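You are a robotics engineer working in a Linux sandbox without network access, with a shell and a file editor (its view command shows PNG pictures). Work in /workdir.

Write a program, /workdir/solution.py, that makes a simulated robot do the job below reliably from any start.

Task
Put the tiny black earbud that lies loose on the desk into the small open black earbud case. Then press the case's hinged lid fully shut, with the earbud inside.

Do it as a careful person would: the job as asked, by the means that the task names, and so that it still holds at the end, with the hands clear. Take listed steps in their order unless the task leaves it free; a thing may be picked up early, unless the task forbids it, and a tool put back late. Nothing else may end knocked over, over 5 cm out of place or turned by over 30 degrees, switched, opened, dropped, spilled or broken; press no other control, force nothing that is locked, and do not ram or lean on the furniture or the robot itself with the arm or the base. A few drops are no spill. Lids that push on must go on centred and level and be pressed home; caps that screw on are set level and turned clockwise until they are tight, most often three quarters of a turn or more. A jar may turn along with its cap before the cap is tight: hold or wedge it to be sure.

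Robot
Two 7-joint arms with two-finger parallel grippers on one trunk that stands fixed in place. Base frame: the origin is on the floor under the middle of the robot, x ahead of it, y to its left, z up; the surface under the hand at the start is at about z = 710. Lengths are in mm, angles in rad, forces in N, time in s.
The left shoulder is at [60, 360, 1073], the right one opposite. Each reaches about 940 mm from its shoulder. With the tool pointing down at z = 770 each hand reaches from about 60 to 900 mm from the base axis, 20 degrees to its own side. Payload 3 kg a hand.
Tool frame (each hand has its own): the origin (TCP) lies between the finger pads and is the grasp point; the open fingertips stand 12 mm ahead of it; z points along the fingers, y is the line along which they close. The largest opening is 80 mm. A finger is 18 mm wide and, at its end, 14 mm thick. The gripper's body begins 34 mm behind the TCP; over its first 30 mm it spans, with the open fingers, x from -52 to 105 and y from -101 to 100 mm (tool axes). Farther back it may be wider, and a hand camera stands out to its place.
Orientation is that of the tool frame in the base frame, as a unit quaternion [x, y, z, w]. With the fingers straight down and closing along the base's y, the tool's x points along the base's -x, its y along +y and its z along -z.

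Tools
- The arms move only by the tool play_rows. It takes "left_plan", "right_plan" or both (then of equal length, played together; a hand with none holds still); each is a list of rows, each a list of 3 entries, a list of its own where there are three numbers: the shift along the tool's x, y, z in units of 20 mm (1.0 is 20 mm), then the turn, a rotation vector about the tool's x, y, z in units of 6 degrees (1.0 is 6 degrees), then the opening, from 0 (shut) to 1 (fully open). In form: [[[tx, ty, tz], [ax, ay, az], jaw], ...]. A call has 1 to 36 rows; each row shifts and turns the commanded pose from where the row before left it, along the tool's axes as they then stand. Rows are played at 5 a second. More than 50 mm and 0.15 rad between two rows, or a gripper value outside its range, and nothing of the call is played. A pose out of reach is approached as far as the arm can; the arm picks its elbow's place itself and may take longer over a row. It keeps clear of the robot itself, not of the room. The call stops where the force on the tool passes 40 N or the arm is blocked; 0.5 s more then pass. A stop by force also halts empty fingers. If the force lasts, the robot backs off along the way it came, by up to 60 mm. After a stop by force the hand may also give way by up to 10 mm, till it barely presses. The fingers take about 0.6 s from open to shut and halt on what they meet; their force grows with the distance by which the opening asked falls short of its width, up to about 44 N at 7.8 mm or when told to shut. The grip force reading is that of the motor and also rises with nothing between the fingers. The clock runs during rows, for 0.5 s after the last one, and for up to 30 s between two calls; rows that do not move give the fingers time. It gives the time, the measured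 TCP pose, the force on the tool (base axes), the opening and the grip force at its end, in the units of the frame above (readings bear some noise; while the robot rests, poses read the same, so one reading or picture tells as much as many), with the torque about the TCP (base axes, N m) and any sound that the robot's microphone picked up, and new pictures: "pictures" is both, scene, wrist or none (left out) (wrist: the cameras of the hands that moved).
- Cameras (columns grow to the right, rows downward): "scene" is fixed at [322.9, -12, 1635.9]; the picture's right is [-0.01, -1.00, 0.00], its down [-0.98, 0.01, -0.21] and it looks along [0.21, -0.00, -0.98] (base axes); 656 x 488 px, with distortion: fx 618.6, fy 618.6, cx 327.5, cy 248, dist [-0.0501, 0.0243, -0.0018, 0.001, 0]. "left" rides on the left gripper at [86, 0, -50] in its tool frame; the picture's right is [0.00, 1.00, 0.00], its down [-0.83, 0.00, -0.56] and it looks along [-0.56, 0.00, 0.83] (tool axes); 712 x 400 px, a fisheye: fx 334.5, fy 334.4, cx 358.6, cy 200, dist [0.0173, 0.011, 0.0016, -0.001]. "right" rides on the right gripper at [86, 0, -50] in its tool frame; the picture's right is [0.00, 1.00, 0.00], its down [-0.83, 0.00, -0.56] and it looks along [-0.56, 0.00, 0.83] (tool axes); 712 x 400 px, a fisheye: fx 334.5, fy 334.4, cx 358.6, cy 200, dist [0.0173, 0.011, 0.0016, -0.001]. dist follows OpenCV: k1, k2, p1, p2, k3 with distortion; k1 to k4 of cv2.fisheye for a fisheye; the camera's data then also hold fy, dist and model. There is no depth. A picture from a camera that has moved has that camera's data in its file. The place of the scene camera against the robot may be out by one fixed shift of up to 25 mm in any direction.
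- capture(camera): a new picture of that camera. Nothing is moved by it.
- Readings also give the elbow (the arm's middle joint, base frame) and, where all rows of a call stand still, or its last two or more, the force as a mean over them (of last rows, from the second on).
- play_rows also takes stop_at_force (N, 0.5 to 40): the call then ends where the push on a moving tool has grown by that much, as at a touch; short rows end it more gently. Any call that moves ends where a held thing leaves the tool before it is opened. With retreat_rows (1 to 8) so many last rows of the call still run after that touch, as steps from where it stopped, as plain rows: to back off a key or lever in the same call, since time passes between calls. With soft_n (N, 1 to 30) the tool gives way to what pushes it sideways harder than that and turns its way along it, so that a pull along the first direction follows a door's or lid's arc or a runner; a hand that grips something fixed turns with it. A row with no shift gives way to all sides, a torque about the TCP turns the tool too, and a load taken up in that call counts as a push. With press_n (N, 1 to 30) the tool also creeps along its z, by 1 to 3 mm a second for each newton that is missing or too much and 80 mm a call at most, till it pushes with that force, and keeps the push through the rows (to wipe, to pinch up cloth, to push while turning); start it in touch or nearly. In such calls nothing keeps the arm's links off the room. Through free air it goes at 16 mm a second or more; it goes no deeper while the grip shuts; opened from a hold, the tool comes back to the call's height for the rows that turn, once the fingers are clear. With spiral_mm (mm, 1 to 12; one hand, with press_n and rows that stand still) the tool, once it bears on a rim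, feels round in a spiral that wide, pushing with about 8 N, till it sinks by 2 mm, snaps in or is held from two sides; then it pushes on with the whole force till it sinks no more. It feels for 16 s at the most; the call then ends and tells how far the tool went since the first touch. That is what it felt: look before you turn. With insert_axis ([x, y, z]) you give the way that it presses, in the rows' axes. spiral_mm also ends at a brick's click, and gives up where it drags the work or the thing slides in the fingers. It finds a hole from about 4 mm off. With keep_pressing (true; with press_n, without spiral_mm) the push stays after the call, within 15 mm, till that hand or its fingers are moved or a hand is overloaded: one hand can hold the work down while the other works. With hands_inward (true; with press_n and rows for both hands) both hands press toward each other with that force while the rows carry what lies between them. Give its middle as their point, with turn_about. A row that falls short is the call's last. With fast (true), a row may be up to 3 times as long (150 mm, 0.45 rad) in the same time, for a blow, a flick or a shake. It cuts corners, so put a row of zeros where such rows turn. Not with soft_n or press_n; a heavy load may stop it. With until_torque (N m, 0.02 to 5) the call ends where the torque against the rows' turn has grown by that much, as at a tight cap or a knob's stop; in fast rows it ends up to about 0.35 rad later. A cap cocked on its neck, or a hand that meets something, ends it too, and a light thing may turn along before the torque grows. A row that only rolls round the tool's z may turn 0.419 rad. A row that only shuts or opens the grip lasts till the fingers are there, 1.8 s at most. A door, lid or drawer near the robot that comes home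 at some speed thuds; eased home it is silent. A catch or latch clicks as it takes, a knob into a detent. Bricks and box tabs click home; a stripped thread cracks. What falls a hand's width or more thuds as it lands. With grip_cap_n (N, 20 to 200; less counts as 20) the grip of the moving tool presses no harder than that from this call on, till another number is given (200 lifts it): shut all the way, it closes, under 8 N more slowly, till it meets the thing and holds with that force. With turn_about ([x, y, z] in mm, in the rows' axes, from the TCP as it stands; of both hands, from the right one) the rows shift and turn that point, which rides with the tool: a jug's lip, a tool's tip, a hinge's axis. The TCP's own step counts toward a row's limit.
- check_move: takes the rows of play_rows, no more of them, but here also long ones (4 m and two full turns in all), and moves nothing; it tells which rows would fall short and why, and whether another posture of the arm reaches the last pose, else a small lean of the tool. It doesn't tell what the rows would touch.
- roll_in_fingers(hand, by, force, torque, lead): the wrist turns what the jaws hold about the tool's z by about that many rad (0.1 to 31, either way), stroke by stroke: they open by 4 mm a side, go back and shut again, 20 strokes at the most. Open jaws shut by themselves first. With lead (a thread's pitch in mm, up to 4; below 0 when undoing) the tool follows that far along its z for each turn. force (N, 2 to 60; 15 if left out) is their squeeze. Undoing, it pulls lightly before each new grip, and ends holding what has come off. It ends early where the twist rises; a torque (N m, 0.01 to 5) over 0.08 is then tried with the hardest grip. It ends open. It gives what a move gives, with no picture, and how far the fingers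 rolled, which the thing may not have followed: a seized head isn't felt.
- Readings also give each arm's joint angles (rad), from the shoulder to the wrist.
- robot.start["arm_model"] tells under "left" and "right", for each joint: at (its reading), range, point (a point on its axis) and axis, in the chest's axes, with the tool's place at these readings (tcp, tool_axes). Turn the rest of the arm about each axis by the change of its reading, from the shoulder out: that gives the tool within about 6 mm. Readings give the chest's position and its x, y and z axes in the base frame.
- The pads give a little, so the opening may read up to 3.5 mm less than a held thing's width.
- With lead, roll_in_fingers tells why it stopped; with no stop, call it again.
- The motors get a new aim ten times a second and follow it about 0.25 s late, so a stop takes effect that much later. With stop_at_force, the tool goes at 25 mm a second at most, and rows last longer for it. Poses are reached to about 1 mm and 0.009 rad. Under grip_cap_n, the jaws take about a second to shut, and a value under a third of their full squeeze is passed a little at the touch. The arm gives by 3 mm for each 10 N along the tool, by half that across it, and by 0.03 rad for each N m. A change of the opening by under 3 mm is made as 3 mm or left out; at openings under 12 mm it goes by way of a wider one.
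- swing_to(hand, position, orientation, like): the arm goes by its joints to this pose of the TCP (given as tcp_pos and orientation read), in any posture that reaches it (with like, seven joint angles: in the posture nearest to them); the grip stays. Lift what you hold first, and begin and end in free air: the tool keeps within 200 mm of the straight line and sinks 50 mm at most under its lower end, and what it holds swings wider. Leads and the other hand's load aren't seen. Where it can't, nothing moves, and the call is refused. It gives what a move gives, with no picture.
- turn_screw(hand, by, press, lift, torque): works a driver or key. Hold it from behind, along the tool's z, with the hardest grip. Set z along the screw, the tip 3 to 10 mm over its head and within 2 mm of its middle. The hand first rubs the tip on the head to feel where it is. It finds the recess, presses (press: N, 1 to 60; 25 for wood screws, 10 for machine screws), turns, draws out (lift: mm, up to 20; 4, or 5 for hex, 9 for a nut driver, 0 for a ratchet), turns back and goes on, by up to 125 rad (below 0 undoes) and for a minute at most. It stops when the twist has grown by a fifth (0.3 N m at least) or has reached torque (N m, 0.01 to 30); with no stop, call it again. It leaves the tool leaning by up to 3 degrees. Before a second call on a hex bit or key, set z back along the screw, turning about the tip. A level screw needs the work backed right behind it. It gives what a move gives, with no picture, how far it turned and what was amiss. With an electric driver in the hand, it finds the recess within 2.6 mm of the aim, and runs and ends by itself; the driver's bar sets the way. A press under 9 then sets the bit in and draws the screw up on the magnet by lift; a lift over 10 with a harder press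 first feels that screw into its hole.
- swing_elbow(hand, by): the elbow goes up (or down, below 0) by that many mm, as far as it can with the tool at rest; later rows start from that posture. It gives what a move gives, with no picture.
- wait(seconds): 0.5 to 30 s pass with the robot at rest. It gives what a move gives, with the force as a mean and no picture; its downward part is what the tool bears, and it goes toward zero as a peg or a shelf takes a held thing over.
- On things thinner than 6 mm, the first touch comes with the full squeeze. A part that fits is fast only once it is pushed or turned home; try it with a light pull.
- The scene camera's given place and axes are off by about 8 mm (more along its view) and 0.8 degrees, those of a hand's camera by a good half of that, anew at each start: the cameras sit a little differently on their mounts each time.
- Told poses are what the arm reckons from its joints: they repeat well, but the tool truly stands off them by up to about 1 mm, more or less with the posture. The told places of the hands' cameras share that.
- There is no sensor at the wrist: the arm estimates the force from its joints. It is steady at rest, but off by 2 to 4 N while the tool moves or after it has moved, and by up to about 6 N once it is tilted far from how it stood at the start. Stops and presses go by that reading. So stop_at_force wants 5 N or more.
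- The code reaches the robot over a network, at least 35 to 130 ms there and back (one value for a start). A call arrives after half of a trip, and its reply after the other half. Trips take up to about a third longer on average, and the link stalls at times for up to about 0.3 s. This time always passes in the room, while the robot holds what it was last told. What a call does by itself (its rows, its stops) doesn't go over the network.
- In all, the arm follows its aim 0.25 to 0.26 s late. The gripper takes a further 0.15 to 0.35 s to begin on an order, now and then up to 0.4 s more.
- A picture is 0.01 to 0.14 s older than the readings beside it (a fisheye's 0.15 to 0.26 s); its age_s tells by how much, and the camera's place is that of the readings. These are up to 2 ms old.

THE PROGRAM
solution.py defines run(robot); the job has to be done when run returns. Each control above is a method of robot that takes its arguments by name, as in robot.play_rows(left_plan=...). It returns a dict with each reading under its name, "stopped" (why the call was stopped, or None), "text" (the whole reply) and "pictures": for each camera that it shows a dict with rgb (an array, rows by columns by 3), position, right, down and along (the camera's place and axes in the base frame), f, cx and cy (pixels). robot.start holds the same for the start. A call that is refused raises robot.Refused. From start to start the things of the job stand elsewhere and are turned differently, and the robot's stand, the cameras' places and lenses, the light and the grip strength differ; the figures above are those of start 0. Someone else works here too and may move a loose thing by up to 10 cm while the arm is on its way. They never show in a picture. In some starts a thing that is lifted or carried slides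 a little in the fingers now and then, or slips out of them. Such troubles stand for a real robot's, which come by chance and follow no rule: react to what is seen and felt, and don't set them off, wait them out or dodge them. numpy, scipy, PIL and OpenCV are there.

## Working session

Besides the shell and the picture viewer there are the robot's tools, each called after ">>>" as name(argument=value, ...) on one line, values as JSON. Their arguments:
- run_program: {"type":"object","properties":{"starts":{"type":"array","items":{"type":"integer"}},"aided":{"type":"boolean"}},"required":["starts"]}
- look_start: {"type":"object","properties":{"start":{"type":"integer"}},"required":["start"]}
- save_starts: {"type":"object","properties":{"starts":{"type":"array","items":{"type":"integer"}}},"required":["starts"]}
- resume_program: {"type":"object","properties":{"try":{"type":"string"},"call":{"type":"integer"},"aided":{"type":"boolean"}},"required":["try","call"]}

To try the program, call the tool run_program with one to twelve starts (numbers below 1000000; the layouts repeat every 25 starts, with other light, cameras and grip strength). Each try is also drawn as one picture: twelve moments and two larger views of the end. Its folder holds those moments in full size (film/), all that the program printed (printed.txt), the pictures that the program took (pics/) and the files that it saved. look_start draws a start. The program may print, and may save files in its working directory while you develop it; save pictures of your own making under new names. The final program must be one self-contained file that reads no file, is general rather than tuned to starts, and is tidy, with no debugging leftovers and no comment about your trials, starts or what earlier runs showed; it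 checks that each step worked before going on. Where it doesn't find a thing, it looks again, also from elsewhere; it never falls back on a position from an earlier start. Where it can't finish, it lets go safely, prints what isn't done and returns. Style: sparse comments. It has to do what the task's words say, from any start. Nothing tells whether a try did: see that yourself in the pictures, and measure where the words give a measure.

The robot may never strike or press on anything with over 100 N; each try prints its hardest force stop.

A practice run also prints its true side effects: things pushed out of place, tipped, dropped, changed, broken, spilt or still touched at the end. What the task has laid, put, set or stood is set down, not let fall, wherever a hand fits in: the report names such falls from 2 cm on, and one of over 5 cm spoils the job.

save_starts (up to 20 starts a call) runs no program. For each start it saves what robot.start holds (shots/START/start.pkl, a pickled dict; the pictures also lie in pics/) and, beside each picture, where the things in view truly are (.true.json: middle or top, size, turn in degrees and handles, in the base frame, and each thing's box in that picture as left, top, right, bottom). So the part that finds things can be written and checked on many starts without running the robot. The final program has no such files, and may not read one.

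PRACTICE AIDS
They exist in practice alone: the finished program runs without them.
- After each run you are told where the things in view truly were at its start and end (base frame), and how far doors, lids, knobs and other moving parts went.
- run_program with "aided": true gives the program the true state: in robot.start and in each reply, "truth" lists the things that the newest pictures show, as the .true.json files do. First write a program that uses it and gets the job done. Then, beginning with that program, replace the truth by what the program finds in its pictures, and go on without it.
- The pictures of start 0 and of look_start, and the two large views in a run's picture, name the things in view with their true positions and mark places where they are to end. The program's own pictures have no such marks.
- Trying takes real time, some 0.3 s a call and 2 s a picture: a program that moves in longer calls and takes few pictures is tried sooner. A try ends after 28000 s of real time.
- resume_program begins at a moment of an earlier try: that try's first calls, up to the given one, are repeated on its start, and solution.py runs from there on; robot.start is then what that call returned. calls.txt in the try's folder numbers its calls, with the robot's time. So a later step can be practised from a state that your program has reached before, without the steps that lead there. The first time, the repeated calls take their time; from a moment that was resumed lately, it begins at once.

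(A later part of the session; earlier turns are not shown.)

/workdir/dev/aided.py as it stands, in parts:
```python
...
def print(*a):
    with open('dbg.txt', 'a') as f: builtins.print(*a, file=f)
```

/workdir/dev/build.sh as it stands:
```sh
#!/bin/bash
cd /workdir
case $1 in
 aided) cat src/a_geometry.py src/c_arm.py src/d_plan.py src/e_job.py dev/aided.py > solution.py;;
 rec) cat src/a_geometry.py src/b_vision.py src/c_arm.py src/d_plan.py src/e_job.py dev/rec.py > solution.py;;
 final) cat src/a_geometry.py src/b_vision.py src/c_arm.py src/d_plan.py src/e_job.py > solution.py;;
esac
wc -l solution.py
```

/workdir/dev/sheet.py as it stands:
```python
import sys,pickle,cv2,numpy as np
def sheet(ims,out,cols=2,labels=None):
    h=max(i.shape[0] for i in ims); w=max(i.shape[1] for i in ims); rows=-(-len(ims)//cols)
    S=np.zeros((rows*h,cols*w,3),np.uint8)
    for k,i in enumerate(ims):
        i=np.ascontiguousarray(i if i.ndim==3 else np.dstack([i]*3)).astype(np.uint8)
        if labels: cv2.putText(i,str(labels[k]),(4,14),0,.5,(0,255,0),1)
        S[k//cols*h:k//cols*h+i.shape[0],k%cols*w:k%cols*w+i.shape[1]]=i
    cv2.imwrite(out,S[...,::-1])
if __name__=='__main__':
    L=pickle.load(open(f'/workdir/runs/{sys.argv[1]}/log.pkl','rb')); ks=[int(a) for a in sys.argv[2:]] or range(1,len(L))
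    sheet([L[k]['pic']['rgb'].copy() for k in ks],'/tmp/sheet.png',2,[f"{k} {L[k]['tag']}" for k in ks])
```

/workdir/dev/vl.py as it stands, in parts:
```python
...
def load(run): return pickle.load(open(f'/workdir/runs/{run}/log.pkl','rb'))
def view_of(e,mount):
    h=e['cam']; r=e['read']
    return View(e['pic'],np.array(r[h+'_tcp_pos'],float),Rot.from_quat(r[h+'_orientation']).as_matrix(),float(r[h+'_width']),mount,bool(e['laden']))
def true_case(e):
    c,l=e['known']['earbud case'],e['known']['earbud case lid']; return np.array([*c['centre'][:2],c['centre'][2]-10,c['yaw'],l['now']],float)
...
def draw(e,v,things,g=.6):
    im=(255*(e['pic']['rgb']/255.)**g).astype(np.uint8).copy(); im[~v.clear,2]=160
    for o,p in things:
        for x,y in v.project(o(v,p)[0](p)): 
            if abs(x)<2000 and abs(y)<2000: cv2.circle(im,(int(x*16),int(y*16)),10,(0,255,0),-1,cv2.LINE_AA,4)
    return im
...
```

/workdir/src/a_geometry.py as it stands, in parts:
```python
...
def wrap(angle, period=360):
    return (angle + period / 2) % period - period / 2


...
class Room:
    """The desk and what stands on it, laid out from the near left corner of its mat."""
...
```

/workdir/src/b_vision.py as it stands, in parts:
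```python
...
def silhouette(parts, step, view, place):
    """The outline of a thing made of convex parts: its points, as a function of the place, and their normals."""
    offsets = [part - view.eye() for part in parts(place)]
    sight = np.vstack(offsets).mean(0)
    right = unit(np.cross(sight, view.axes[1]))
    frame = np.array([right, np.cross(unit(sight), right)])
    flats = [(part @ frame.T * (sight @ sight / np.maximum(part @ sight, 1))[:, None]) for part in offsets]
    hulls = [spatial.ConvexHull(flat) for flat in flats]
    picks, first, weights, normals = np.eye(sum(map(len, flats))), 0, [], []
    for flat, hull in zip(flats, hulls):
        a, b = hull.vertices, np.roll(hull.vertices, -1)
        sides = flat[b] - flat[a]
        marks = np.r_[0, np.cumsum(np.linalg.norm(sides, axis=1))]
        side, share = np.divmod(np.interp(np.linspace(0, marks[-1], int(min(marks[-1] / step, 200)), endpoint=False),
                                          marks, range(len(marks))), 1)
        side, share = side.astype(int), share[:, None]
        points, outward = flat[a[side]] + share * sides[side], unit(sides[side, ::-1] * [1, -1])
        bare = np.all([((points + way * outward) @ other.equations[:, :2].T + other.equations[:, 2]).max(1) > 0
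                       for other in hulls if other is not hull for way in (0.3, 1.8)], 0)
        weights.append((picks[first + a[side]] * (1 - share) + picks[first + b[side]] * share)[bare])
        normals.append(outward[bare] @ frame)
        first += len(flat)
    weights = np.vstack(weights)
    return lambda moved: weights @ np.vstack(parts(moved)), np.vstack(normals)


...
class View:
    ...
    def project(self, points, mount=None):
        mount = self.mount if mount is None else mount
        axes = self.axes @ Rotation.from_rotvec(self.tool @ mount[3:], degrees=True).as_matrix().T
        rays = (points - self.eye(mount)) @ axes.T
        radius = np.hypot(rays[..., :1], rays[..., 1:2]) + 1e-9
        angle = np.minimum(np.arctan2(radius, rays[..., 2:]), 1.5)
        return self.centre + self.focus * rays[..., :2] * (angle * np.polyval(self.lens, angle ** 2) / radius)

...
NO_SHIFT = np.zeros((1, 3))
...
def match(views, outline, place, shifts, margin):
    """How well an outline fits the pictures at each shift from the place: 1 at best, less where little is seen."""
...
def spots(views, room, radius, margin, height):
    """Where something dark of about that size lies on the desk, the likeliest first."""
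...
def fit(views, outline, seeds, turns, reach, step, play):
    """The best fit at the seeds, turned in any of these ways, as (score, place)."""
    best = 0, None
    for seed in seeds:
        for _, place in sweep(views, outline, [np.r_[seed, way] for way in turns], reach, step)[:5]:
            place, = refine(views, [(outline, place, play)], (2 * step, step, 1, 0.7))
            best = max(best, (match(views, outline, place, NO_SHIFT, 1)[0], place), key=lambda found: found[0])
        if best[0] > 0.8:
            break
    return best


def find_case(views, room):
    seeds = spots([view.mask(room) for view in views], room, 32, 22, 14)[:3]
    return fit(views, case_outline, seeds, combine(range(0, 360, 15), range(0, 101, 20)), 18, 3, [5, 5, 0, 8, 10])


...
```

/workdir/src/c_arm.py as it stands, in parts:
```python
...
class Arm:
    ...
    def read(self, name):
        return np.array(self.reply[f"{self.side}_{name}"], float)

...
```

```bash
cd /workdir; cat src/d_plan.py
```

```text
# ---------------------------------------------------------------- strokes: a few poses that do one thing, with a cost

def corners(strokes):
    return np.swapaxes(strokes, 0, 1)


def steps(strokes, step=7):
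    """The poses along the strokes, last first."""
    return np.concatenate([between(corners(strokes), step)[::-1], strokes[None, :, 0]])


def keeps(poses, *rules):
    """Which strokes, given as their poses step by step, obey every rule (gap, shape, margin)."""
    clear = np.ones(poses.shape[1], bool)
    for step in poses:
        for gap, shape, margin in rules:
            clear[clear] = least(gap, shape, step[clear]) > margin
    return clear


def open_case_gap(points):
    return case_gap(points, np.array([0, 0, 0, 0, LID_OPEN]))


def dipping(goal, rise, slant=1):
    """Strokes that come down to the goal, along the fingers or (slant 0) upright."""
    down = tool_axes(goal)[..., 2]
    down[:, :2] *= np.reshape(slant, (-1, 1))
    return np.stack([shifted(goal, down * (rise / down[:, 2])[:, None]), goal], 1)


def tip_over(spot, height, yaw, pitch, side):
    """Poses with a fingertip's lowest part at that spot; side 0 is both fingers, shut."""
    poses = np.c_[np.zeros((len(yaw), 2)), height + tip_drop(pitch), yaw, pitch, 80 * np.abs(side)]
    tip = np.c_[-8.75 * np.sign(pitch), 47 * side, np.full(len(yaw), 12)]
    poses[:, :2] = spot - np.einsum("nij,nj->ni", tool_axes(poses), tip)[:, :2]
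    return poses


def pick_strokes(bud):
    """Grips from all sides. Off centre, one finger sweeps the earbud to the other."""
    grips = np.array([(46, 0), (64, 16), (64, -16), (80, 22), (80, -22), (80, 27), (80, -27)])
    hovers = np.array([(0, 30, 0), (25, 25, 4), (-25, 25, 4), (40, 12, 9), (-40, 12, 9)])
    yaw, pitch, grip, hover = combine(range(0, 360, 6), (-50, -40, -30, -25, -18, -10, 0, 10, 20, 28, 35, 41, 46),
                                      range(len(grips)), range(len(hovers))).T
    (opening, aside), (back, up, penalty) = grips[grip.astype(int)].T, hovers[hover.astype(int)].T
    goal = np.c_[bud[:2] + heading(yaw - 90) * aside[:, None], bud[2] + 1.5 + tip_drop(pitch), yaw, pitch, opening]
    cost = penalty + (pitch / 12) ** 2 + (aside / 7) ** 2 + (wrap(yaw - bud[3], 90) / 16) ** 2
    cost += np.abs(wrap(yaw - bud[3], 180)) / 45
    return np.stack([shifted(goal, np.c_[heading(yaw) * back[:, None], up]), goal], 1), cost


def held_bud(pitch):
    """The earbud's points in the tool frame after a grip at that pitch."""
    points = np.vstack([circle(BUD_RADIUS - inset, z, 8) for z, inset in ((0, 2), (3, 0.5), (BUD_HEIGHT - 3, 0.5))])
    return marked((points - [0, 0, 1.5 + tip_drop(pitch)]) @ tool_axes(np.array([0, 0, 0, 0, pitch])), 0)


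@functools.cache
def insert_strokes(grip_pitch, width):
    """In the case's frame, each as deep as it can go: jaws that close along its length fit in."""
    cargo, found, costs = held_bud(grip_pitch), [], []
    left = combine(range(0, 360, 10), range(-42, 43, 6), (0, -12, 12))
    for fall, across in combine((1, 5, 10, 14, 17.5, 21, 26, 31), (0, -2, 2)):
        yaw, pitch, along = left.T
        goal = np.c_[np.zeros((len(left), 3)), yaw, pitch, np.full(len(left), width)]
        points = placed(cargo, goal)
        goal[:, :2] = np.c_[along, 0 * along + across] - points[..., :2].mean(1)
        goal[:, 2] = CASE_FLOOR + fall + np.maximum(tip_drop(pitch) + 1.5, -points[..., 2].min(1))
        strokes = dipping(goal, max(CASE_RIM + 11 - CASE_FLOOR - fall, 6))
        fit = keeps(steps(strokes), (open_case_gap, FINGERS, 2), (open_case_gap, cargo, 0.8), (open_case_gap, PALM, 4))
        fit[fit] = keeps(steps(opened(strokes[fit], width + RELEASE)), (open_case_gap, FINGERS, 0.7))
        found.append(strokes[fit])
        costs.append(((pitch / 10) ** 2 + np.abs(along) / 3 + abs(across) + 1.3 * fall)[fit])
        left = left[~fit]
    return np.concatenate(found), np.concatenate(costs)


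def lid_spot(length, depth, angle):
    """Where a point of the lid lies, that far from the hinge and from the lid's rim."""
    return HINGE + turn("x", -angle) @ [0, -length, depth]


@functools.cache
def shut_strokes(angle):
    """In the case's frame: a fingertip rides on the lid as it turns.

    The hinge is too stiff for a level push, which would only slide the case. So an upright lid is
    drawn over by its top edge while the finger bears on it; after that it can be pressed down.
    """
    yaw, pitch, side, along = combine(range(0, 360, 10), range(-48, 49, 6), (0, 1, -1), (0, -10, 10)).T
    ahead, aside = np.abs(heading(yaw)).T
    sole = np.where(side, 7, 14) * ahead + 8.75 * aside * (pitch == 0)  # half the tip's lowest part, across the case
    if angle > UPRIGHT:
        spots = [lid_spot(LID_LENGTH, 6, stage) + [0, 0, 1] for stage in (angle, (angle + LEANING) / 2, LEANING)]
        back = -sole  # a load on the edge's far side would hold the lid open
    else:
        spots = [lid_spot(27, LID, stage) for stage in (angle, angle / 2, 0)]
        back = sole
    spots = [spots[0] + [0, 0, 16], *spots, spots[-1] * [1, 1, 0] + [0, 0, spots[0][2] + 8]]
    strokes = np.stack([tip_over(np.c_[along, across + back], height, yaw, pitch, side) for _, across, height in spots], 1)
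    fit = keeps(corners(strokes), (open_case_gap, PALM, 4))
    cost = (pitch / 12) ** 2 + (14 - sole) / 2 + 4 * np.abs(side) + np.abs(along) / 3
    return strokes[fit], cost[fit]


def riding(pose, case, end):
    """From above the lid: the poses that keep the fingertip on it, without slipping, till it stands at end."""
    poses, count = [], int((case[4] - end) / 5) + 2
    forward = np.r_[heading(case[3] - 90), 0] * np.radians(case[4] - end) / (count - 1)
    for angle in np.linspace(case[4], end, count):
        for _ in range(8):
            gaps = lid_gap(points := placed(TIP_SKIN, pose), [*case[:4], angle])
            pose = raised(pose, -gaps.min())
        poses.append(pose)
        pose = shifted(pose, forward * (points[gaps.argmin(), 2] - case[2] - CASE_RIM))
    return np.array(poses)


@functools.cache
def hook_strokes(along):
    """In the case's frame: one finger dips into it, that far from its middle."""
    found, costs = [], []
    left = combine(range(0, 360, 10), range(-48, 49, 6), (1, -1), (0, 1))
    for depth, inward, across in combine((9, 6), (0, 4), (0, -4, 4)):
        yaw, pitch, side, slant = left.T
        goal = tip_over(np.array([along - np.sign(along) * inward, across]), CASE_RIM - depth, yaw, pitch, side)
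        strokes = dipping(goal, depth + 7, slant)
        fit = keeps(steps(strokes), (open_case_gap, FINGERS, 2.2))
        fit[fit] = keeps(corners(strokes[fit]), (open_case_gap, PALM, 6))
        found.append(strokes[fit])
        costs.append(((pitch / 12) ** 2 + inward / 2 + abs(across) / 2 + 9 - depth)[fit])
        left = left[~fit]
    return np.concatenate(found), np.concatenate(costs)


@functools.cache
def clasp_strokes():
    """In the case's frame: grips on the shut case, across it or end to end."""
    side, skew, pitch, along, slant = combine(range(0, 360, 90), (0, -12, 12, -24, 24), range(-48, 49, 6),
                                              (0, -9, 9, -16, 16), (1, 0, 2)).T
    endwise = side % 180 > 0
    goal = np.c_[along, 0 * along, 3 + tip_drop(pitch), side + skew, pitch, np.where(endwise, 80, 58)]
    strokes = dipping(goal, CASE_RIM + LID + 4, slant)
    fit = np.where(endwise, along == 0, np.abs(skew) < 20) & ((pitch != 0) | (slant == 1))
    fit[fit] = keeps(steps(strokes[fit]), (functools.partial(case_gap, case=np.zeros(5)), HAND, 4))
    cost = (pitch / 14) ** 2 + np.abs(along) / 3 + 8 * endwise + np.abs(skew) / 2 + np.abs(slant - 1)
    return strokes[fit], cost[fit]


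def stray(places, home):
    """How far out of place a thing is; 1 is the most that it may be."""
    return np.maximum(np.linalg.norm(places[..., :2] - home[:2], axis=-1) / 50, np.abs(wrap(places[..., 3] - home[3])) / 30)


def trailed(case, along, pulls, count=12):
    """The places that the case passes while a finger inside draws it along; it swings in behind the finger."""
    places, step = [np.tile(case, (len(pulls), 1))], pulls * (1 - 6 / np.linalg.norm(pulls, axis=1, keepdims=True)) / count
    for _ in range(count):
        place = places[-1].copy()
        lever = along * heading(place[:, 3])
        place[:, 3] += np.degrees(lever[:, 0] * step[:, 1] - lever[:, 1] * step[:, 0]) / (along ** 2 + 25 ** 2)
        place[:, :2] += lever + step - along * heading(place[:, 3])
        places.append(place)
    return np.array(places)


# ---------------------------------------------------------------- planning

def cheapest(graph):
    """The nodes on the cheapest way from the first to the last, or None."""
    before = sparse.csgraph.dijkstra(graph, indices=0, return_predecessors=True)[1]
    chain = [len(before) - 1]
    while chain[-1] > 0:
        chain.append(before[chain[-1]])
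    return np.array(chain[::-1]) if chain[-1] == 0 else None


def shunned(poses, faults):
    return 5.0 ** (span(poses[:, None], faults) < 55).sum(1)


class Planner:
    """Chooses strokes and routes for one arm among the furniture, the case and the earbud."""

    MARGINS = np.array([ROOMY, 11.0])

    def __init__(self, arm, room, case, bud, grip=None, daring=False, wary=False):
        self.arm, self.room, self.case, self.bud, self.grip = arm, room, case, bud, grip
        self.daring, self.low = daring, grip is not None and not wary
        self.shape = HAND if grip is None else np.vstack([HAND, held_bud(grip[0])])

    def case_gap(self, points):
        return np.full(points.shape[:-1], 99.0) if self.case is None else case_gap(points, self.case)

    def bud_gap(self, points):
        return np.full(points.shape[:-1], 99.0) if self.bud is None else bud_gap(points, self.bud)

    def gaps(self, poses):
        """For each pose, its distance from the furniture and from all else."""
        points = placed(self.shape, poses)
        low = points[..., 2] < DESK + 75
        others = np.full(low.shape, 99.0)
        others[low] = np.min([gap(points[low]) for gap in (self.room.ground_gap, self.case_gap, self.bud_gap)], 0)
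        return np.stack([self.room.gap(points).min(-1), others.min(-1)], -1)

    def rank(self, strokes, cost, fits=None, tight=None, count=6):
        """The best few strokes that are safe and within reach, as (cost, stroke)."""
        tight = tight or (GRAZING if self.daring else TIGHT)
        strokes = self.arm.unwrapped(strokes)
        travel = span(self.arm.pose, strokes[:, 0])
        cost = cost + (0.01 if self.grip is None else 0.03) * travel + 2 * (travel > 12)
        order = np.argsort(cost)
        order = order[self.arm.within_reach(strokes[order]).all(1)]
        best = []
        for batch in np.array_split(order, len(order) // 400 + 1):
            if not len(batch) or len(best) >= count and best[-1][0] < cost[batch[0]]:
                break
            batch = batch[keeps(corners(strokes[batch]), (self.room.gap, PALM[::6], tight),
                                (self.room.gap, self.shape, tight), (self.room.ground_gap, PALM, 6))]
            if len(batch) and fits:
                batch = batch[fits(strokes[batch])]
            if len(batch):
                room = least(self.room.gap, self.shape, steps(strokes[batch], 14)).min(0)
                slack = self.arm.slack(self.room, corners(strokes[batch]), jump=True).min(0)
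                total = cost[batch] + 2 * np.maximum(ROOMY - room, 0) + 30 * np.maximum(0.2 - slack, 0)
                good = (room > tight) & (slack > 0)
                best = sorted(best + list(zip(total[good], batch[good])))[:count]
        return [(total, strokes[number]) for total, number in best]

    def rates(self, poses, limits):
        """What a mm of travel costs. The earbud is best carried low over the bare desk; else the hand flies high."""
        gaps = np.concatenate([self.gaps(part) for part in np.array_split(poses, len(poses) // 200 + 1)])
        height = poses[:, 2] - DESK
        extra = np.maximum(height - 50, 0) / 5 if self.low else np.maximum(95 - height, 0) / 25
        extra += self.low * (6 * (self.room.from_edge(poses[:, :3]) < 20) + 2 * (self.room.level(poses[:, :3]) > DESK))
        extra += ((np.maximum(self.MARGINS - gaps, 0) / [3.5, 3]) ** 2).sum(-1)
        return np.where((gaps < limits).any(-1), BARRED, 1 + extra)

    def tolls(self, a, b, limits, faults):
        """What straight legs cost."""
        poses = np.linspace(a, b, 12).reshape(-1, 6)
        return span(a, b) * (self.rates(poses, limits) * shunned(poses, faults)).reshape(12, -1).mean(0)

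    def scatter(self, start, goal, count):
        """Random poses round the straight way, between the start and the goal."""
        share = RANDOM.uniform(-0.3, 1.3, (count, 1)).clip(0, 1)
        spread = RANDOM.choice([12, 25, 50, 100], (count, 1)) * [1, 1, 1, 0.3, 0.12, 0]
        spread[::2, 2] *= 0.15 if self.low else 1.3
        poses = start + share * (goal - start) + RANDOM.normal(size=(count, 6)) * spread
        return np.vstack([start, poses[self.arm.within_reach(poses) & (poses[:, 2] > DESK + 15)], goal])

    def route(self, stroke, count):
        """A cheap free path to the stroke's start over so many random poses, as (cost, path), or None."""
        start, goal, faults = self.arm.pose, stroke[0], np.zeros((0, 6))
        limits = np.minimum(self.gaps(np.array([start, goal])).min(0) - 1, [TIGHT + 2, 5])
        nodes = self.scatter(start, goal, count)
        rate = self.rates(nodes, limits)
        nodes, rate = nodes[rate < BARRED], rate[rate < BARRED]
        length, near = spatial.KDTree(nodes * SPAN).query(nodes * SPAN, min(20, len(nodes)))
        graph = sparse.csr_array(((length * (1 + length / 60) * (rate[:, None] + rate[near]) / 2).ravel(),
                                  (np.repeat(range(len(nodes)), near.shape[1]), near.ravel())))
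        graph = graph.maximum(graph.T)
        for _ in range(150):
            chain = cheapest(graph)
            if chain is None or len(faults) > min(count, 6):
                return None
            a, b = chain[:-1], chain[1:]
            barred = self.tolls(nodes[a], nodes[b], limits, faults[:0]) > BARRED / 12
            if barred.any():
                graph[a[barred], b[barred]] = np.inf
                continue
            i, j = np.triu_indices(len(chain), 1)
            i, j = np.array([i, j])[:, (j - i < 3) | (i % 2 + j % 2 == 0) | (j == len(chain) - 1)]
            shortcuts = 25 + self.tolls(nodes[chain[i]], nodes[chain[j]], limits, faults)
            path = nodes[chain[cheapest(sparse.csr_array((shortcuts, (i, j)), (len(chain),) * 2))]]
            poses, whole = between(path, 6), np.concatenate([path[1:], stroke[1:]])
            rates, slack = self.rates(poses, limits - 1), self.arm.slack(self.room, whole[:, None])[:, 0]
            bad = np.concatenate([poses[rates == BARRED], between([start, *whole], 25)[slack <= 0]])
            if not len(bad):
                return rates.mean() * span(path[:-1], path[1:]).sum(), path[1:]
            faults = np.vstack([faults, bad[len(bad) // 2]])
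            graph.data *= shunned(nodes, faults[-1:])[graph.indices]
        return None

    def looks(self, target, yaw, distance, slant, opening):
        """Poses from which the hand's camera has a free view of the target in the middle of its picture."""
        swing, tilt, scale = combine(range(-120, 121, 15), range(-30, 16, 5), (0.85, 1, 1.15, 1.4)).T
        poses = opened(np.c_[np.zeros((len(swing), 3)), yaw + swing, 34 - slant + tilt, 0 * swing], opening)
        axes = tool_axes(poses)
        eyes = target - (scale * distance)[:, None] * (axes @ SIGHT)
        poses[:, :3] = eyes - axes @ CAMERA
        view = self.room.gap(np.linspace(eyes, target + [0, 0, 25], 20)).min(0)
        cost = np.abs(swing) + np.abs(tilt) + 100 * np.abs(scale - 1) + 4 * np.maximum(30 - view, 0)
        high = keeps(poses[None], (self.room.ground_gap, HAND, 70))
        return self.rank(poses[high, None], cost[high], tight=25)

    def picks(self):
        def fits(strokes):
            closing = [strokes[:, -1] * [1, 1, 1, 1, 1, share] for share in (0.7, 0.45, 0.2)]
            return keeps(np.concatenate([closing, steps(strokes, 12)]),
                         (self.room.ground_gap, FINGERS, 1.2), (self.case_gap, HAND, 4))

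        strokes, cost = pick_strokes(self.bud)
        spot = strokes[:, -1, :3]
        good = (self.room.level(spot) == self.bud[2]) & (self.room.from_edge(spot) > 8)
        return self.rank(strokes[good], cost[good], fits)

    def lays(self):
        """Strokes that set the held earbud down on the bare desk."""
        bay, (pitch, width) = self.room.bay(), self.grip
        goal = combine(range(len(bay)), [DESK + 2 + tip_drop(pitch)], range(0, 360, 30), [pitch], [width])
        strokes = dipping(np.c_[bay[goal[:, 0].astype(int)], goal[:, 1:]], 25, 0)
        strokes = strokes[keeps(corners(strokes), (self.case_gap, FINGERS, 45), (self.case_gap, PALM, 10))]
        return self.rank(strokes, np.zeros(len(strokes)))

    def inserts(self, **options):
        strokes, cost = insert_strokes(*self.grip or (0, 17))
        return self.rank(attach(strokes, self.case), cost, **options)

    def shuts(self, **options):
        strokes, cost = shut_strokes(round(self.case[4] / 4) * 4)
        return self.rank(attach(strokes, self.case), cost, **options)

    def returns(self, home):
        """Strokes that lift the shut case a little and set it down near that place."""
        shifts = np.vstack([circle(radius, 0, count) for radius, count in ((0, 1), (14, 6), (26, 10), (35, 14))])
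        spot, twist = combine(range(len(shifts)), (0, -10, 10, -19, 19)).T
        shifts = shifts[spot.astype(int)]
        goals = np.c_[home[:3] + shifts, self.case[3] + wrap(home[3] - self.case[3]) + twist]
        miss = (np.linalg.norm(shifts, axis=1) / 11) ** 2 + (twist / 7) ** 2
        good = self.passable(np.array([np.broadcast_to(home[:4], goals.shape), goals]))
        grips, cost = clasp_strokes()
        first = attach(grips, self.case)
        fit = self.arm.within_reach(first).all(1) & keeps(corners(first), (self.room.gap, HAND, GRAZING))
        grips, cost, first = grips[fit], cost[fit], first[fit]
        lasts = [attach(grips, goal)[:, ::-1] for goal in goals[good]]
        strokes = [np.concatenate([first, raised(first[:, 1:], 8), raised(last[:, :1], 8), last], 1) for last in lasts]
        return self.rank(np.concatenate(strokes), np.add.outer(miss[good], cost).ravel())

    def workable(self, tight):
        """Whether what is left to do can be done with the case where it stands."""
        jobs = (self.shuts,) if self.bud is None and self.grip is None else (self.inserts, self.shuts)
        return all(job(tight=tight, count=1) for job in jobs)

    def pulls(self, worker, home):
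        """Strokes that draw the case to where the worker's hand can get at it, or at least toward there.

        Each comes as (cost, stroke, the case's place after it).
        """
        length, direction = combine(range(30, 211, 15), range(0, 360, 12)).T
        pulls = heading(direction) * length[:, None]
        tracks = {along: trailed(self.case, along, pulls) for along in (-16, 16)}
        found = []
        for along, track in tracks.items():
            sky = np.array([self.room.sky(place) for place in track[-1]])
            tried = []
            extra = length / 8 + 15 * (stray(track[-1], home) > 0.72)
            useful = np.flatnonzero(self.passable(track) & (sky > 45))
            for i in useful[np.argsort(extra[useful])]:
                if len(tried) < 5 and all(np.linalg.norm(pulls[i] - pulls[j]) > 25 for j in tried):
                    if Planner(worker, self.room, track[-1, i], self.bud).workable(17):
                        tried.append(i)
                        found += self.hooks(along, pulls[i], track[:, i], extra[i])
        if not found or min(entry[0] for entry in found) > 65:
            bay = self.room.bay()
            remote = lambda places: np.linalg.norm(places[..., None, :2] - bay, axis=-1).min(-1)
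            for along, track in tracks.items():
                left = remote(track[-1])
                useful = np.flatnonzero(self.passable(track) & (left < remote(self.case) - 15) & (length < 100))
                tried = []
                for i in useful[np.argsort((left + length / 2)[useful])]:
                    if len(tried) < 8 and all(np.linalg.norm(pulls[i] - pulls[j]) > 22 for j in tried):
                        tried.append(i)
                        found += self.hooks(along, pulls[i], track[:, i], 45 + (left[i] + length[i]) / 8)
        return sorted(found, key=lambda entry: entry[0])[:8]

    def passable(self, track):
        """Which of the case's tracks stay away from the desk's and the mat's edges and from other things."""
        turned = np.concatenate([heading(track[..., 3]), 0 * track[..., :1]], -1)
        tips = track[..., :3] + np.multiply.outer([-16, 16], turned)
        clear = True
        for gap, margin in ((self.room.from_edge, 28), (self.room.from_mat_edge, 28), (self.bud_gap, 42), (self.room.gap, 35)):
            gaps = gap(tips).min(0)
            clear &= (gaps > np.minimum(margin, gaps[0] - 1)).all(0)
        return clear

    def hooks(self, along, pull, track, extra):
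        def fits(strokes):
            clear = keeps(steps(strokes, 15), (self.room.ground_gap, FINGERS, 3), (self.bud_gap, HAND, 4))
            for share, place in zip(np.linspace(0, 1, len(track))[2::2], track[2::2]):
                poses = strokes[None, clear, 1] + share * np.r_[pull, 0, 0, 0, 0]
                lid = functools.partial(lid_gap, case=place)
                clear[clear] = keeps(poses, (lid, PALM, 5), (lid, FINGERS, 0))
            return clear

        strokes, cost = hook_strokes(along)
        strokes = attach(strokes, self.case)
        strokes = np.concatenate([strokes, shifted(strokes[:, ::-1], np.r_[pull, 0])], 1)
        cost = cost + extra + abs(track[-1, 3] - track[0, 3]) / 8
        return [(*entry, track[-1]) for entry in self.rank(strokes, cost, fits, count=2)]
```

```bash
cd /workdir; cat dev/rec.py dev/vl.py dev/rep.py; ls runs | tail -20; ls dev
```

```text
# ---- dev: recording
import pickle, time
LOG = []
def dbg(*a):
    with open('dbg.txt', 'a') as f: print(*a, file=f)
np.set_printoptions(suppress=True, precision=2, linewidth=200)
def spy(name):
    f = globals()[name]
    def g(*a, **k):
        r = f(*a, **k); dbg('    ', name, len(LOG) - 1, r); return r
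    globals()[name] = g
for n in ('find_case', 'find_bud', 'slip', 'glint', 'calibrate'): spy(n)
class Tap:
    def __init__(s, robot): s.r, s.start, s.Refused, s.n, s.last = robot, robot.start, robot.Refused, 0, None
    def __getattr__(s, name):
        def call(**k):
            s.n += 1; r = s.last = getattr(s.r, name)(**k)
            if r.get('stopped'): dbg('    STOP', s.n, r['stopped'], '|', r['text'][:400].replace('\n', ' / '))
            for l in r['text'].splitlines():
                if l.startswith('heard'): dbg('    ', l)
            return r
        return call
_look, _next, _go, _feel = Job.look, Job.next_step, Job.go, Job.feel
def look(self):
    v = _look(self); r = self.robot.last; T = {t['name']: t for t in r.get('truth') or []}
    LOG.append(dict(tag=self.step, cam=self.arm.side, pic=r['pictures'][self.arm.side], read={k: v for k, v in self.arm.reply.items() if k not in ('pictures', 'arm_model', 'truth')},
                    known={k: T.get(k) for k in ('earbud', 'earbud case', 'earbud case lid')}, corner=self.room and self.room.corner, laden=self.grip is not None, mount=self.arm.mount.copy(),
                    case=None if self.case is None else self.case.copy(), bud=None if self.bud is None else self.bud.copy()))
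    if 'earbud case' in T and 'earbud case lid' in T: dbg('     truth', T['earbud case']['centre'], T['earbud case']['yaw'], T['earbud case lid']['now'], T.get('earbud', {}).get('centre'), T.get('earbud', {}).get('yaw'))
    return v
def next_step(self):
    s = _next(self); self.step = s and s.__name__; dbg(self.step, 'call', self.robot.n, 'cpu %.0f' % time.process_time(), self.room and self.room.corner if self.step == 'calibrate' else ''); return s
def go(self, ranked):
    e = _go(self, ranked); dbg('   go', self.arm.side, e and ('%.0f' % e[0], e[1][-1].round(0))); return e
def feel(self, pose):
    r = _feel(self, pose); dbg('     feel %.1f' % r); return r
Job.look, Job.next_step, Job.go, Job.feel = look, next_step, go, feel
_run = run
def run(robot):
    try: _run(Tap(robot))
    finally: pickle.dump(LOG, open('log.pkl', 'wb'))
import sys,pickle,glob,time,numpy as np,cv2
sys.path.insert(0,'/workdir/dev')
from sheet import sheet
from scipy.spatial.transform import Rotation as Rot
np.set_printoptions(suppress=True,precision=2,linewidth=200)
exec(''.join(open('/workdir/src/'+p).read() for p in ('a_geometry.py','b_vision.py')))
def load(run): return pickle.load(open(f'/workdir/runs/{run}/log.pkl','rb'))
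def view_of(e,mount):
    h=e['cam']; r=e['read']
    return View(e['pic'],np.array(r[h+'_tcp_pos'],float),Rot.from_quat(r[h+'_orientation']).as_matrix(),float(r[h+'_width']),mount,bool(e['laden']))
def true_case(e):
    c,l=e['known']['earbud case'],e['known']['earbud case lid']; return np.array([*c['centre'][:2],c['centre'][2]-10,c['yaw'],l['now']],float)
def true_bud(e):
    c=e['known']['earbud']; return np.array([*c['centre'][:2],710,c['yaw']],float)
def draw(e,v,things,g=.6):
    im=(255*(e['pic']['rgb']/255.)**g).astype(np.uint8).copy(); im[~v.clear,2]=160
    for o,p in things:
        for x,y in v.project(o(v,p)[0](p)): 
            if abs(x)<2000 and abs(y)<2000: cv2.circle(im,(int(x*16),int(y*16)),10,(0,255,0),-1,cv2.LINE_AA,4)
    return im
RUNS=sorted(p.split('/')[-2] for p in glob.glob('/workdir/runs/01[3-9]*/log.pkl'))
"""Short report on recorded runs: python dev/rep.py 018"""
import sys,glob,re
for d in sorted(glob.glob(f'/workdir/runs/{sys.argv[1]}_*'),key=lambda d:int(d.split('start')[-1])):
    T=open(d+'/dbg.txt').read().replace('np.float64','').replace('array','')
    steps=[l.split()[0] for l in T.splitlines() if not l.startswith(' ')]
    ab=dict(find_desk='D',calibrate='C',fetch='f',deliver='d',survey='.',close='c',put_back='B',recover='R'); 
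    num=lambda n,k=0: [float(x) for x in re.findall(n+r' \d+ \(*([-\d.e]+)',T)]
    f=lambda v:' '.join('%.2f'%x for x in v)
    print(d.split('/')[-1],''.join(ab.get(s,'') for s in steps),'cpu',re.findall(r'cpu (\d+)',T)[-1],'left' if 'go left' in T else '','| cal',f(num('calibrate')),'| case',f(num('find_case')),'| bud',f(num('find_bud')),'| slip',f(num('slip')),'| glint',f(num('glint')),'| feel',*re.findall(r'feel (\S+)',T))
    for l in open(d+'/printed.txt').read().splitlines():
        if not l.startswith('Done'): print('      ',l[:200])
013_start16
013_start19
013_start22
013_start3
014_start0
015_start0
015_start18
016_start21
016_start23
016_start5
016_start7
017_start100
018_start101
018_start102
018_start103
018_start104
018_start105
018_start106
018_start107
018_start108
aided.py
build.sh
c1.py
c10.py
c11.py
c12.py
c2.py
c3.py
c4.py
c5.py
c6.py
c7.py
c8.py
c9.py
calib.pkl
cam.py
d1.pkl
d_plan_via.bak
e1.py
e2.py
e3.py
fake.py
feas.py
feas2.py
feas3.py
fit0.py
kin0.py
lib0.py
log1.pkl
log2.pkl
log3.pkl
m1.py
m2.py
mk.sh
mounts.pkl
rec.py
rep.py
sheet.py
t1.py
t10.py
t2.py
t3.py
t4.py
t5.py
t6.py
t7.py
t8.py
t9.py
v1.py
v10.py
v2.py
v3.py
v4.py
v5.py
v6.py
v7.py
v8.py
v9.py
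vl.py
x_lid.py
x_lid2.py
x_lid3.py
x_lid4.py
z1.py
```

```bash
cd /workdir; dev/build.sh final
```

```text
1407 solution.py
```

>>> run_program(starts=[110])

```text
start 110: the program ran to its end; ended at 105 s after 53 calls; force stops 0; side effects: none; picture: runs/019_start110/film.png
truly, at the start (base frame, mm): earbud middle [515.0, -61.0, 716.0], turned -140.0 degrees; earbud case middle [425.0, 32.0, 720.0], turned -34.0 degrees; earbud case lid middle [440.0, 55.0, 747.0], turned to 100.0 degrees (shut 0.0, open 100.0); microphone mute button middle [521.0, 141.0, 893.0], slid to -0.0 (shut 0.0, open 2.0); microphone forearm middle [606.0, 240.0, 884.0], turned to -0.0 degrees (shut -40.0, open 60.0); microphone middle [514.0, 124.0, 860.0], turned to -0.0 degrees (shut -10.0, open 45.0); microphone arm middle [535.0, 246.0, 813.0], turned to 0.0 degrees (shut -50.0, open 15.0); brown phone middle [757.0, -159.0, 828.0], turned 1.0 degrees; esc key middle [601.0, -293.0, 734.0], slid to -0.0 (shut 0.0, open 3.0); tick key middle [582.0, -293.0, 733.0], slid to -0.0 (shut 0.0, open 3.0); function one key middle [601.0, -312.0, 734.0], slid to -0.0 (shut 0.0, open 3.0); tab key middle [563.0, -298.0, 732.0], slid to -0.0 (shut 0.0, open 3.0); one key middle [582.0, -312.0, 733.0], slid to -0.0 (shut 0.0, open 3.0); caps key middle [544.0, -301.0, 731.0], slid to -0.0 (shut 0.0, open 3.0); function two key middle [601.0, -331.0, 734.0], slid to -0.0 (shut 0.0, open 3.0); q key middle [563.0, -322.0, 732.0], slid to -0.0 (shut 0.0, open 3.0)
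truly, at the end (base frame, mm): earbud middle [430.0, 42.0, 720.0], turned -133.0 degrees; earbud case middle [431.0, 42.0, 720.0], turned -43.0 degrees; earbud case lid middle [431.0, 42.0, 736.0], turned to -0.0 degrees (shut 0.0, open 100.0); microphone forearm middle [606.0, 240.0, 884.0], turned to -0.0 degrees (shut -40.0, open 60.0); microphone arm middle [535.0, 246.0, 813.0], turned to 0.0 degrees (shut -50.0, open 15.0); aluminium wrist rest middle [443.0, -440.0, 722.0], turned -90.0 degrees; space key middle [506.0, -415.0, 729.0], slid to -0.0 (shut 0.0, open 3.0); right alt key middle [506.0, -483.0, 729.0], slid to -0.0 (shut 0.0, open 3.0); headset middle [600.0, 385.0, 801.0], turned -90.0 degrees; microphone mute button middle [521.0, 141.0, 893.0], slid to -0.0 (shut 0.0, open 2.0); fn key middle [506.0, -502.0, 729.0], slid to -0.0 (shut 0.0, open 3.0); n key middle [525.0, -431.0, 730.0], slid to -0.0 (shut 0.0, open 3.0); m key middle [525.0, -450.0, 730.0], slid to -0.0 (shut 0.0, open 3.0); b key middle [525.0, -412.0, 730.0], slid to -0.0 (shut 0.0, open 3.0); comma key middle [525.0, -469.0, 730.0], slid to -0.0 (shut 0.0, open 3.0); v key middle [525.0, -393.0, 730.0], slid to -0.0 (shut 0.0, open 3.0)
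truly, parts that move: earbud case lid turns from 0 (shut) to 100 (open) degrees: 100 at the start, -0 to 100 on the way, -0 at the end; microphone mute button slides from 0 (shut) to 2 (open) mm: -0 at the start, -0 to -0 on the way, -0 at the end; microphone forearm turns from -40 (shut) to 60 (open) degrees: -0 at the start, -0 to -0 on the way, -0 at the end; microphone turns from -10 (shut) to 45 (open) degrees: -0 at the start, -0 to -0 on the way, -0 at the end; microphone arm turns from -50 (shut) to 15 (open) degrees: 0 at the start, 0 to 0 on the way, 0 at the end; esc key slides from 0 (shut) to 3 (open) mm: -0 at the start, -0 to -0 on the way, -0 at the end; tick key slides from 0 (shut) to 3 (open) mm: -0 at the start, -0 to -0 on the way, -0 at the end; function one key slides from 0 (shut) to 3 (open) mm: -0 at the start, -0 to -0 on the way, -0 at the end
Done: the earbud is in the case and the lid is shut.
```

```bash
cd /workdir; cat dev/c12.py; cat dev/sheet.py; cat > dev/c13.py <<'E'
from vl import *
L=load('018_start101'); e=L[8]; v=view_of(e,e['mount']); room=Room(e['corner'])
s,c=find_case([v],room); print(s,c,true_case(e), spots([v],room,32,22,14))
im=draw(e,v,[(case_outline,c)]); im2=draw(e,v,[(case_outline,true_case(e))])
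cv2.imwrite('/workdir/dev_a.png',np.vstack([im,im2])[...,::-1])
E
cd dev; OMP_NUM_THREADS=1 python c13.py
```

```text
from vl import *
L=load('018_start101'); e=L[8]; room=Room(e['corner']); v=view_of(e,e['mount']).mask(room)
c=true_case(e); print(spots([v],room,32,22,14), e['case'])
print(find_case([v],room), match([v],case_outline,refine([v],[(case_outline,c,[5,5,0,8,10])],(2,1,.7))[0],NO_SHIFT,1))
ims=[draw(e,v,[(case_outline,c)]),draw(e,v,[(case_outline,np.array([518.83,20.58,710,248.96,92]))])]
sheet(ims,'/tmp/sheet.png',2)
for corner,poses in (([442.5,-92.5,710,0],[[486,96,727,60,-24,36],[470.,69,764,60,-24,58],[486.,140,887,-41,7,60],[420,11,752,-101,48,80]]),([442.5,-42.5,710,0],[[663.3,104.5,725,-66,10,80],[663.3,104.5,755,-66,10,21]])):
    room.corner=np.array(corner)
    for p in poses:
        P=placed(HAND,np.array(p,float)); g=room.furniture(to_local(P,room.corner)); o=np.argsort(g)[:3]
        print(p,[(g[i].round(1),HAND[i,:3].round(0),to_local(P[i],room.corner).round(0)) for i in o])
import sys,pickle,cv2,numpy as np
def sheet(ims,out,cols=2,labels=None):
    h=max(i.shape[0] for i in ims); w=max(i.shape[1] for i in ims); rows=-(-len(ims)//cols)
    S=np.zeros((rows*h,cols*w,3),np.uint8)
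    for k,i in enumerate(ims):
        i=np.ascontiguousarray(i if i.ndim==3 else np.dstack([i]*3)).astype(np.uint8)
        if labels: cv2.putText(i,str(labels[k]),(4,14),0,.5,(0,255,0),1)
        S[k//cols*h:k//cols*h+i.shape[0],k%cols*w:k%cols*w+i.shape[1]]=i
    cv2.imwrite(out,S[...,::-1])
if __name__=='__main__':
    L=pickle.load(open(f'/workdir/runs/{sys.argv[1]}/log.pkl','rb')); ks=[int(a) for a in sys.argv[2:]] or range(1,len(L))
    sheet([L[k]['pic']['rgb'].copy() for k in ks],'/tmp/sheet.png',2,[f"{k} {L[k]['tag']}" for k in ks])
0.6915269579206194 [536.85  13.46 710.   249.08  32.82] [567.   2. 710.  69. 100.] [array([547.5 ,  12.11, 710.  ]), array([715.59, 101.93, 710.  ]), array([ 640.37, -107.99,  714.  ]), array([646.75, 246.  , 710.  ]), array([442.46, -20.78, 710.  ]), array([610.65, 150.04, 710.  ])]
```

View /workdir/dev_a.png

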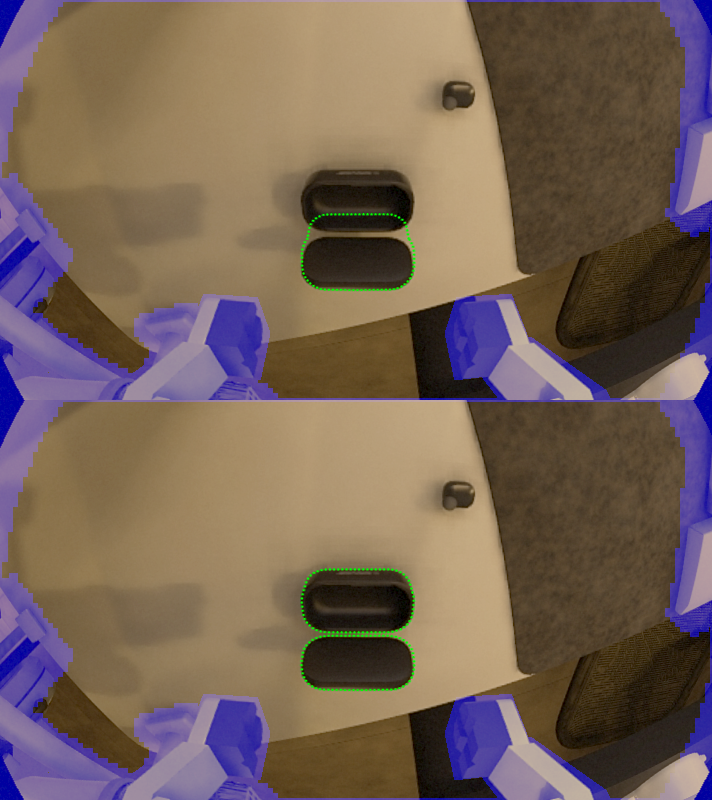

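```bash
cd /workdir; python - <<'E'
p='src/b_vision.py'; s=open(p).read()
s=s.replace("for other in hulls if other is not hull for way in (0.3, 1.8)], 0)","for other in hulls if other is not hull for way in (0.3, step, 2 * step)], 0)")
s=s.replace("""            best = max(best, (match(views, outline, place, NO_SHIFT, 1)[0], place), key=lambda found: found[0])
""","""            score = min(match(views, outline, place, NO_SHIFT, margin)[0] for margin in {1, step})
            best = (score, place) if score > best[0] else best
""")
s=s.replace("range(0, 101, 20)), 18, 3, [5, 5, 0, 8, 10])","range(0, 101, 20)), 28, 4, [5, 5, 0, 8, 10])")
open(p,'w').write(s)
E
cat > dev/c14.py <<'E'
from vl import *
import sys
runs=[r for r in sorted(p.split('/')[-2] for p in glob.glob('/workdir/runs/*/log.pkl')) if r[:3] in sys.argv[1].split(',')]
room=Room(np.zeros(4))
for r in runs:
    for k,e in enumerate(load(r)):
        if e.get('corner') is None or 'mount' not in e or e['known']['earbud case'] is None or e['known']['earbud case lid'] is None or e['tag'] not in ('survey','calibrate'): continue
        if e['tag']=='calibrate':
            nx=[x for x in load(r)[k:] if x['tag']!='calibrate' and x['cam']==e['cam']]
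            if not nx: continue
            e['mount'],e['corner']=nx[0]['mount'],nx[0]['corner']
        room.corner=e['corner']; v=view_of(e,e['mount']); t=time.time()
        s,c=find_case([v],room); T=true_case(e)
        d=None if c is None else np.r_[c[:2]-T[:2],wrap(c[3]-T[3],180 if T[4]<12 else 360),c[4]-T[4]]
        print(r,k,e['tag'],'%.2f'%s,d,T[4],'%.1fs'%(time.time()-t),'BAD' if d is not None and s>.7 and (np.abs(d)>[4,4,8,15]).any() else '',flush=True)
E
cd dev; OMP_NUM_THREADS=1 python c14.py 017,018
```

```text
017_start100 1 calibrate 0.93 [-2.82 -2.18 -0.79 -2.19] 100.0 1.0s 
017_start100 2 calibrate 0.93 [ 0.16 -2.25  0.32 -1.88] 100.0 1.0s 
017_start100 5 survey 0.93 [-0.34 -1.34 -0.26 -0.86] 100.0 1.0s 
017_start100 7 survey 0.89 [ 0.28 -1.27  0.34 -3.06] 47.4 1.0s 
017_start100 9 survey 0.92 [ 1.27 -0.17 -0.19 -6.99] -0.0 1.0s 
018_start101 1 calibrate 0.92 [-0.6   0.25  0.66 -1.75] 100.0 0.9s 
018_start101 2 calibrate 0.93 [-0.91  0.64 -0.48 -0.52] 100.0 0.9s 
018_start101 4 survey 0.83 [-1.14 -0.46 -0.64 -7.06] 100.0 0.9s 
018_start101 5 survey 0.87 [-1.08 -0.41  0.33 -8.1 ] 100.0 1.0s 
018_start101 6 survey 0.48 [  67.26 -206.47  -79.77  -59.62] 100.0 2.5s 
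018_start101 8 survey 0.93 [-0.13  0.21 -0.13 -0.28] 100.0 0.9s 
018_start101 11 survey 0.92 [ 1.77 -0.4  -0.14  1.99] 100.0 0.9s 
018_start101 13 survey 0.93 [ 0.37  0.18 -0.53  0.87] 100.0 1.0s 
018_start101 15 survey 0.92 [-0.22 -0.03 -0.26 -1.31] 55.3 1.0s 
018_start101 17 survey 0.93 [-0.56  0.01  1.25 -5.89] -0.0 1.0s 
018_start101 19 survey 0.93 [-0.53  0.61 -0.34 -2.44] -0.0 0.9s 
018_start102 1 calibrate 0.93 [-0.06  0.66 -0.   -2.05] 100.0 0.9s 
018_start102 2 calibrate 0.93 [-0.26  0.55  0.53 -0.93] 100.0 0.9s 
018_start102 5 survey 0.94 [-0.05  0.33  0.33 -0.49] 100.0 0.9s 
018_start104 1 calibrate 0.95 [   0.09   -0.07 -179.5  -146.72] 100.0 0.9s BAD
018_start104 2 calibrate 0.93 [-0.46 -0.39  0.87 -2.59] 100.0 0.9s 
018_start104 5 survey 0.94 [ 0.17 -0.78  0.38  0.58] 100.0 1.0s 
018_start105 1 calibrate 0.87 [-0.49 -0.99 -0.23 -8.77] 100.0 1.0s 
018_start105 2 calibrate 0.90 [-0.23 -0.18  0.59 -0.75] 100.0 1.0s 
018_start105 7 survey 0.93 [   0.91   -0.58   -0.02 -137.83] 100.0 1.0s BAD
018_start105 9 survey 0.94 [ 0.06 -0.02 -0.47 -2.18] 41.9 1.0s 
018_start105 10 survey 0.95 [-0.18  0.31  0.41 -3.83] 41.9 1.0s 
018_start105 12 survey 0.94 [ 0.04  0.26  0.34 -7.56] -0.0 1.0s 
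018_start107 1 calibrate 0.67 [   0.97    0.19 -179.91  -58.52] 100.0 2.8s 
018_start107 2 calibrate 0.93 [0.05 0.21 0.82 0.73] 100.0 1.0s 
018_start107 5 survey 0.93 [-0.28  0.56  0.57  1.23] 100.0 0.9s 
018_start107 7 survey 0.94 [-0.13  0.33 -0.07  0.05] 41.0 1.0s 
018_start107 9 survey 0.94 [ 0.23  0.59 -0.05 -6.96] -0.0 1.0s 
018_start108 1 calibrate 0.84 [   0.78    1.02   -4.31 -138.29] 100.0 0.9s BAD
018_start108 2 calibrate 0.92 [-0.15  0.33  0.34 -0.69] 100.0 1.0s 
018_start108 4 survey 0.86 [-0.34  0.21 -0.72  1.47] 100.0 1.0s 
018_start108 7 survey 0.90 [ 0.03  0.24 -1.06  1.3 ] 100.0 1.0s 
018_start108 9 survey 0.92 [-0.03  0.06  0.15  0.44] 45.4 1.0s 
018_start108 11 survey 0.93 [-0.03 -0.02  0.51 -3.94] -0.0 1.0s 
018_start108 13 survey 0.93 [ 0.72  0.32 -1.07 -4.78] 0.0 1.0s 
```

```bash
cd /workdir; cat > dev/c13.py <<'E'
from vl import *
ims=[]
for a in sys.argv[1:]:
    r,k=a.split(':'); k=int(k); L=load(r); e=L[k]
    if e['tag']=='calibrate':
        nx=[x for x in L[k:] if x['tag']!='calibrate' and x['cam']==e['cam']]
        if nx: e['mount'],e['corner']=nx[0]['mount'],nx[0]['corner']
    v=view_of(e,e['mount']); room=Room(e['corner'])
    s,c=find_case([v],room); print(a,s,c,true_case(e))
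    x,y=v.project(true_case(e)[:3]).astype(int); x=np.clip(x,90,622); y=np.clip(y,70,330)
    for p in (None,c,true_case(e)):
        ims.append(cv2.resize(draw(e,v,[] if p is None else [(case_outline,p)])[y-70:y+70,x-90:x+90],None,fx=2,fy=2))
sheet(ims,'/workdir/dev_a.png',3)
E
cd dev; OMP_NUM_THREADS=1 python c13.py 018_start104:1 018_start105:7 018_start108:1 018_start107:1 018_start101:6
```

```text
018_start104:1 0.9454039732615153 [554.09 -12.07 710.    -3.5  -46.72] [554. -12. 710. 176. 100.]
018_start105:7 0.9293746948242188 [846.91  -5.58 710.   105.98 -37.83] [846.  -5. 710. 106. 100.]
018_start108:1 0.837127314400427 [595.78  71.02 710.   134.69 -38.29] [595.  70. 710. 139. 100.]
018_start107:1 0.6716611271812802 [608.97   5.19 710.    47.09  41.48] [ 608.    5.  710. -133.  100.]
018_start101:6 0.4756668682756095 [ 660.26 -108.47  714.     -0.77   40.38] [593.  98. 710.  79. 100.]
```

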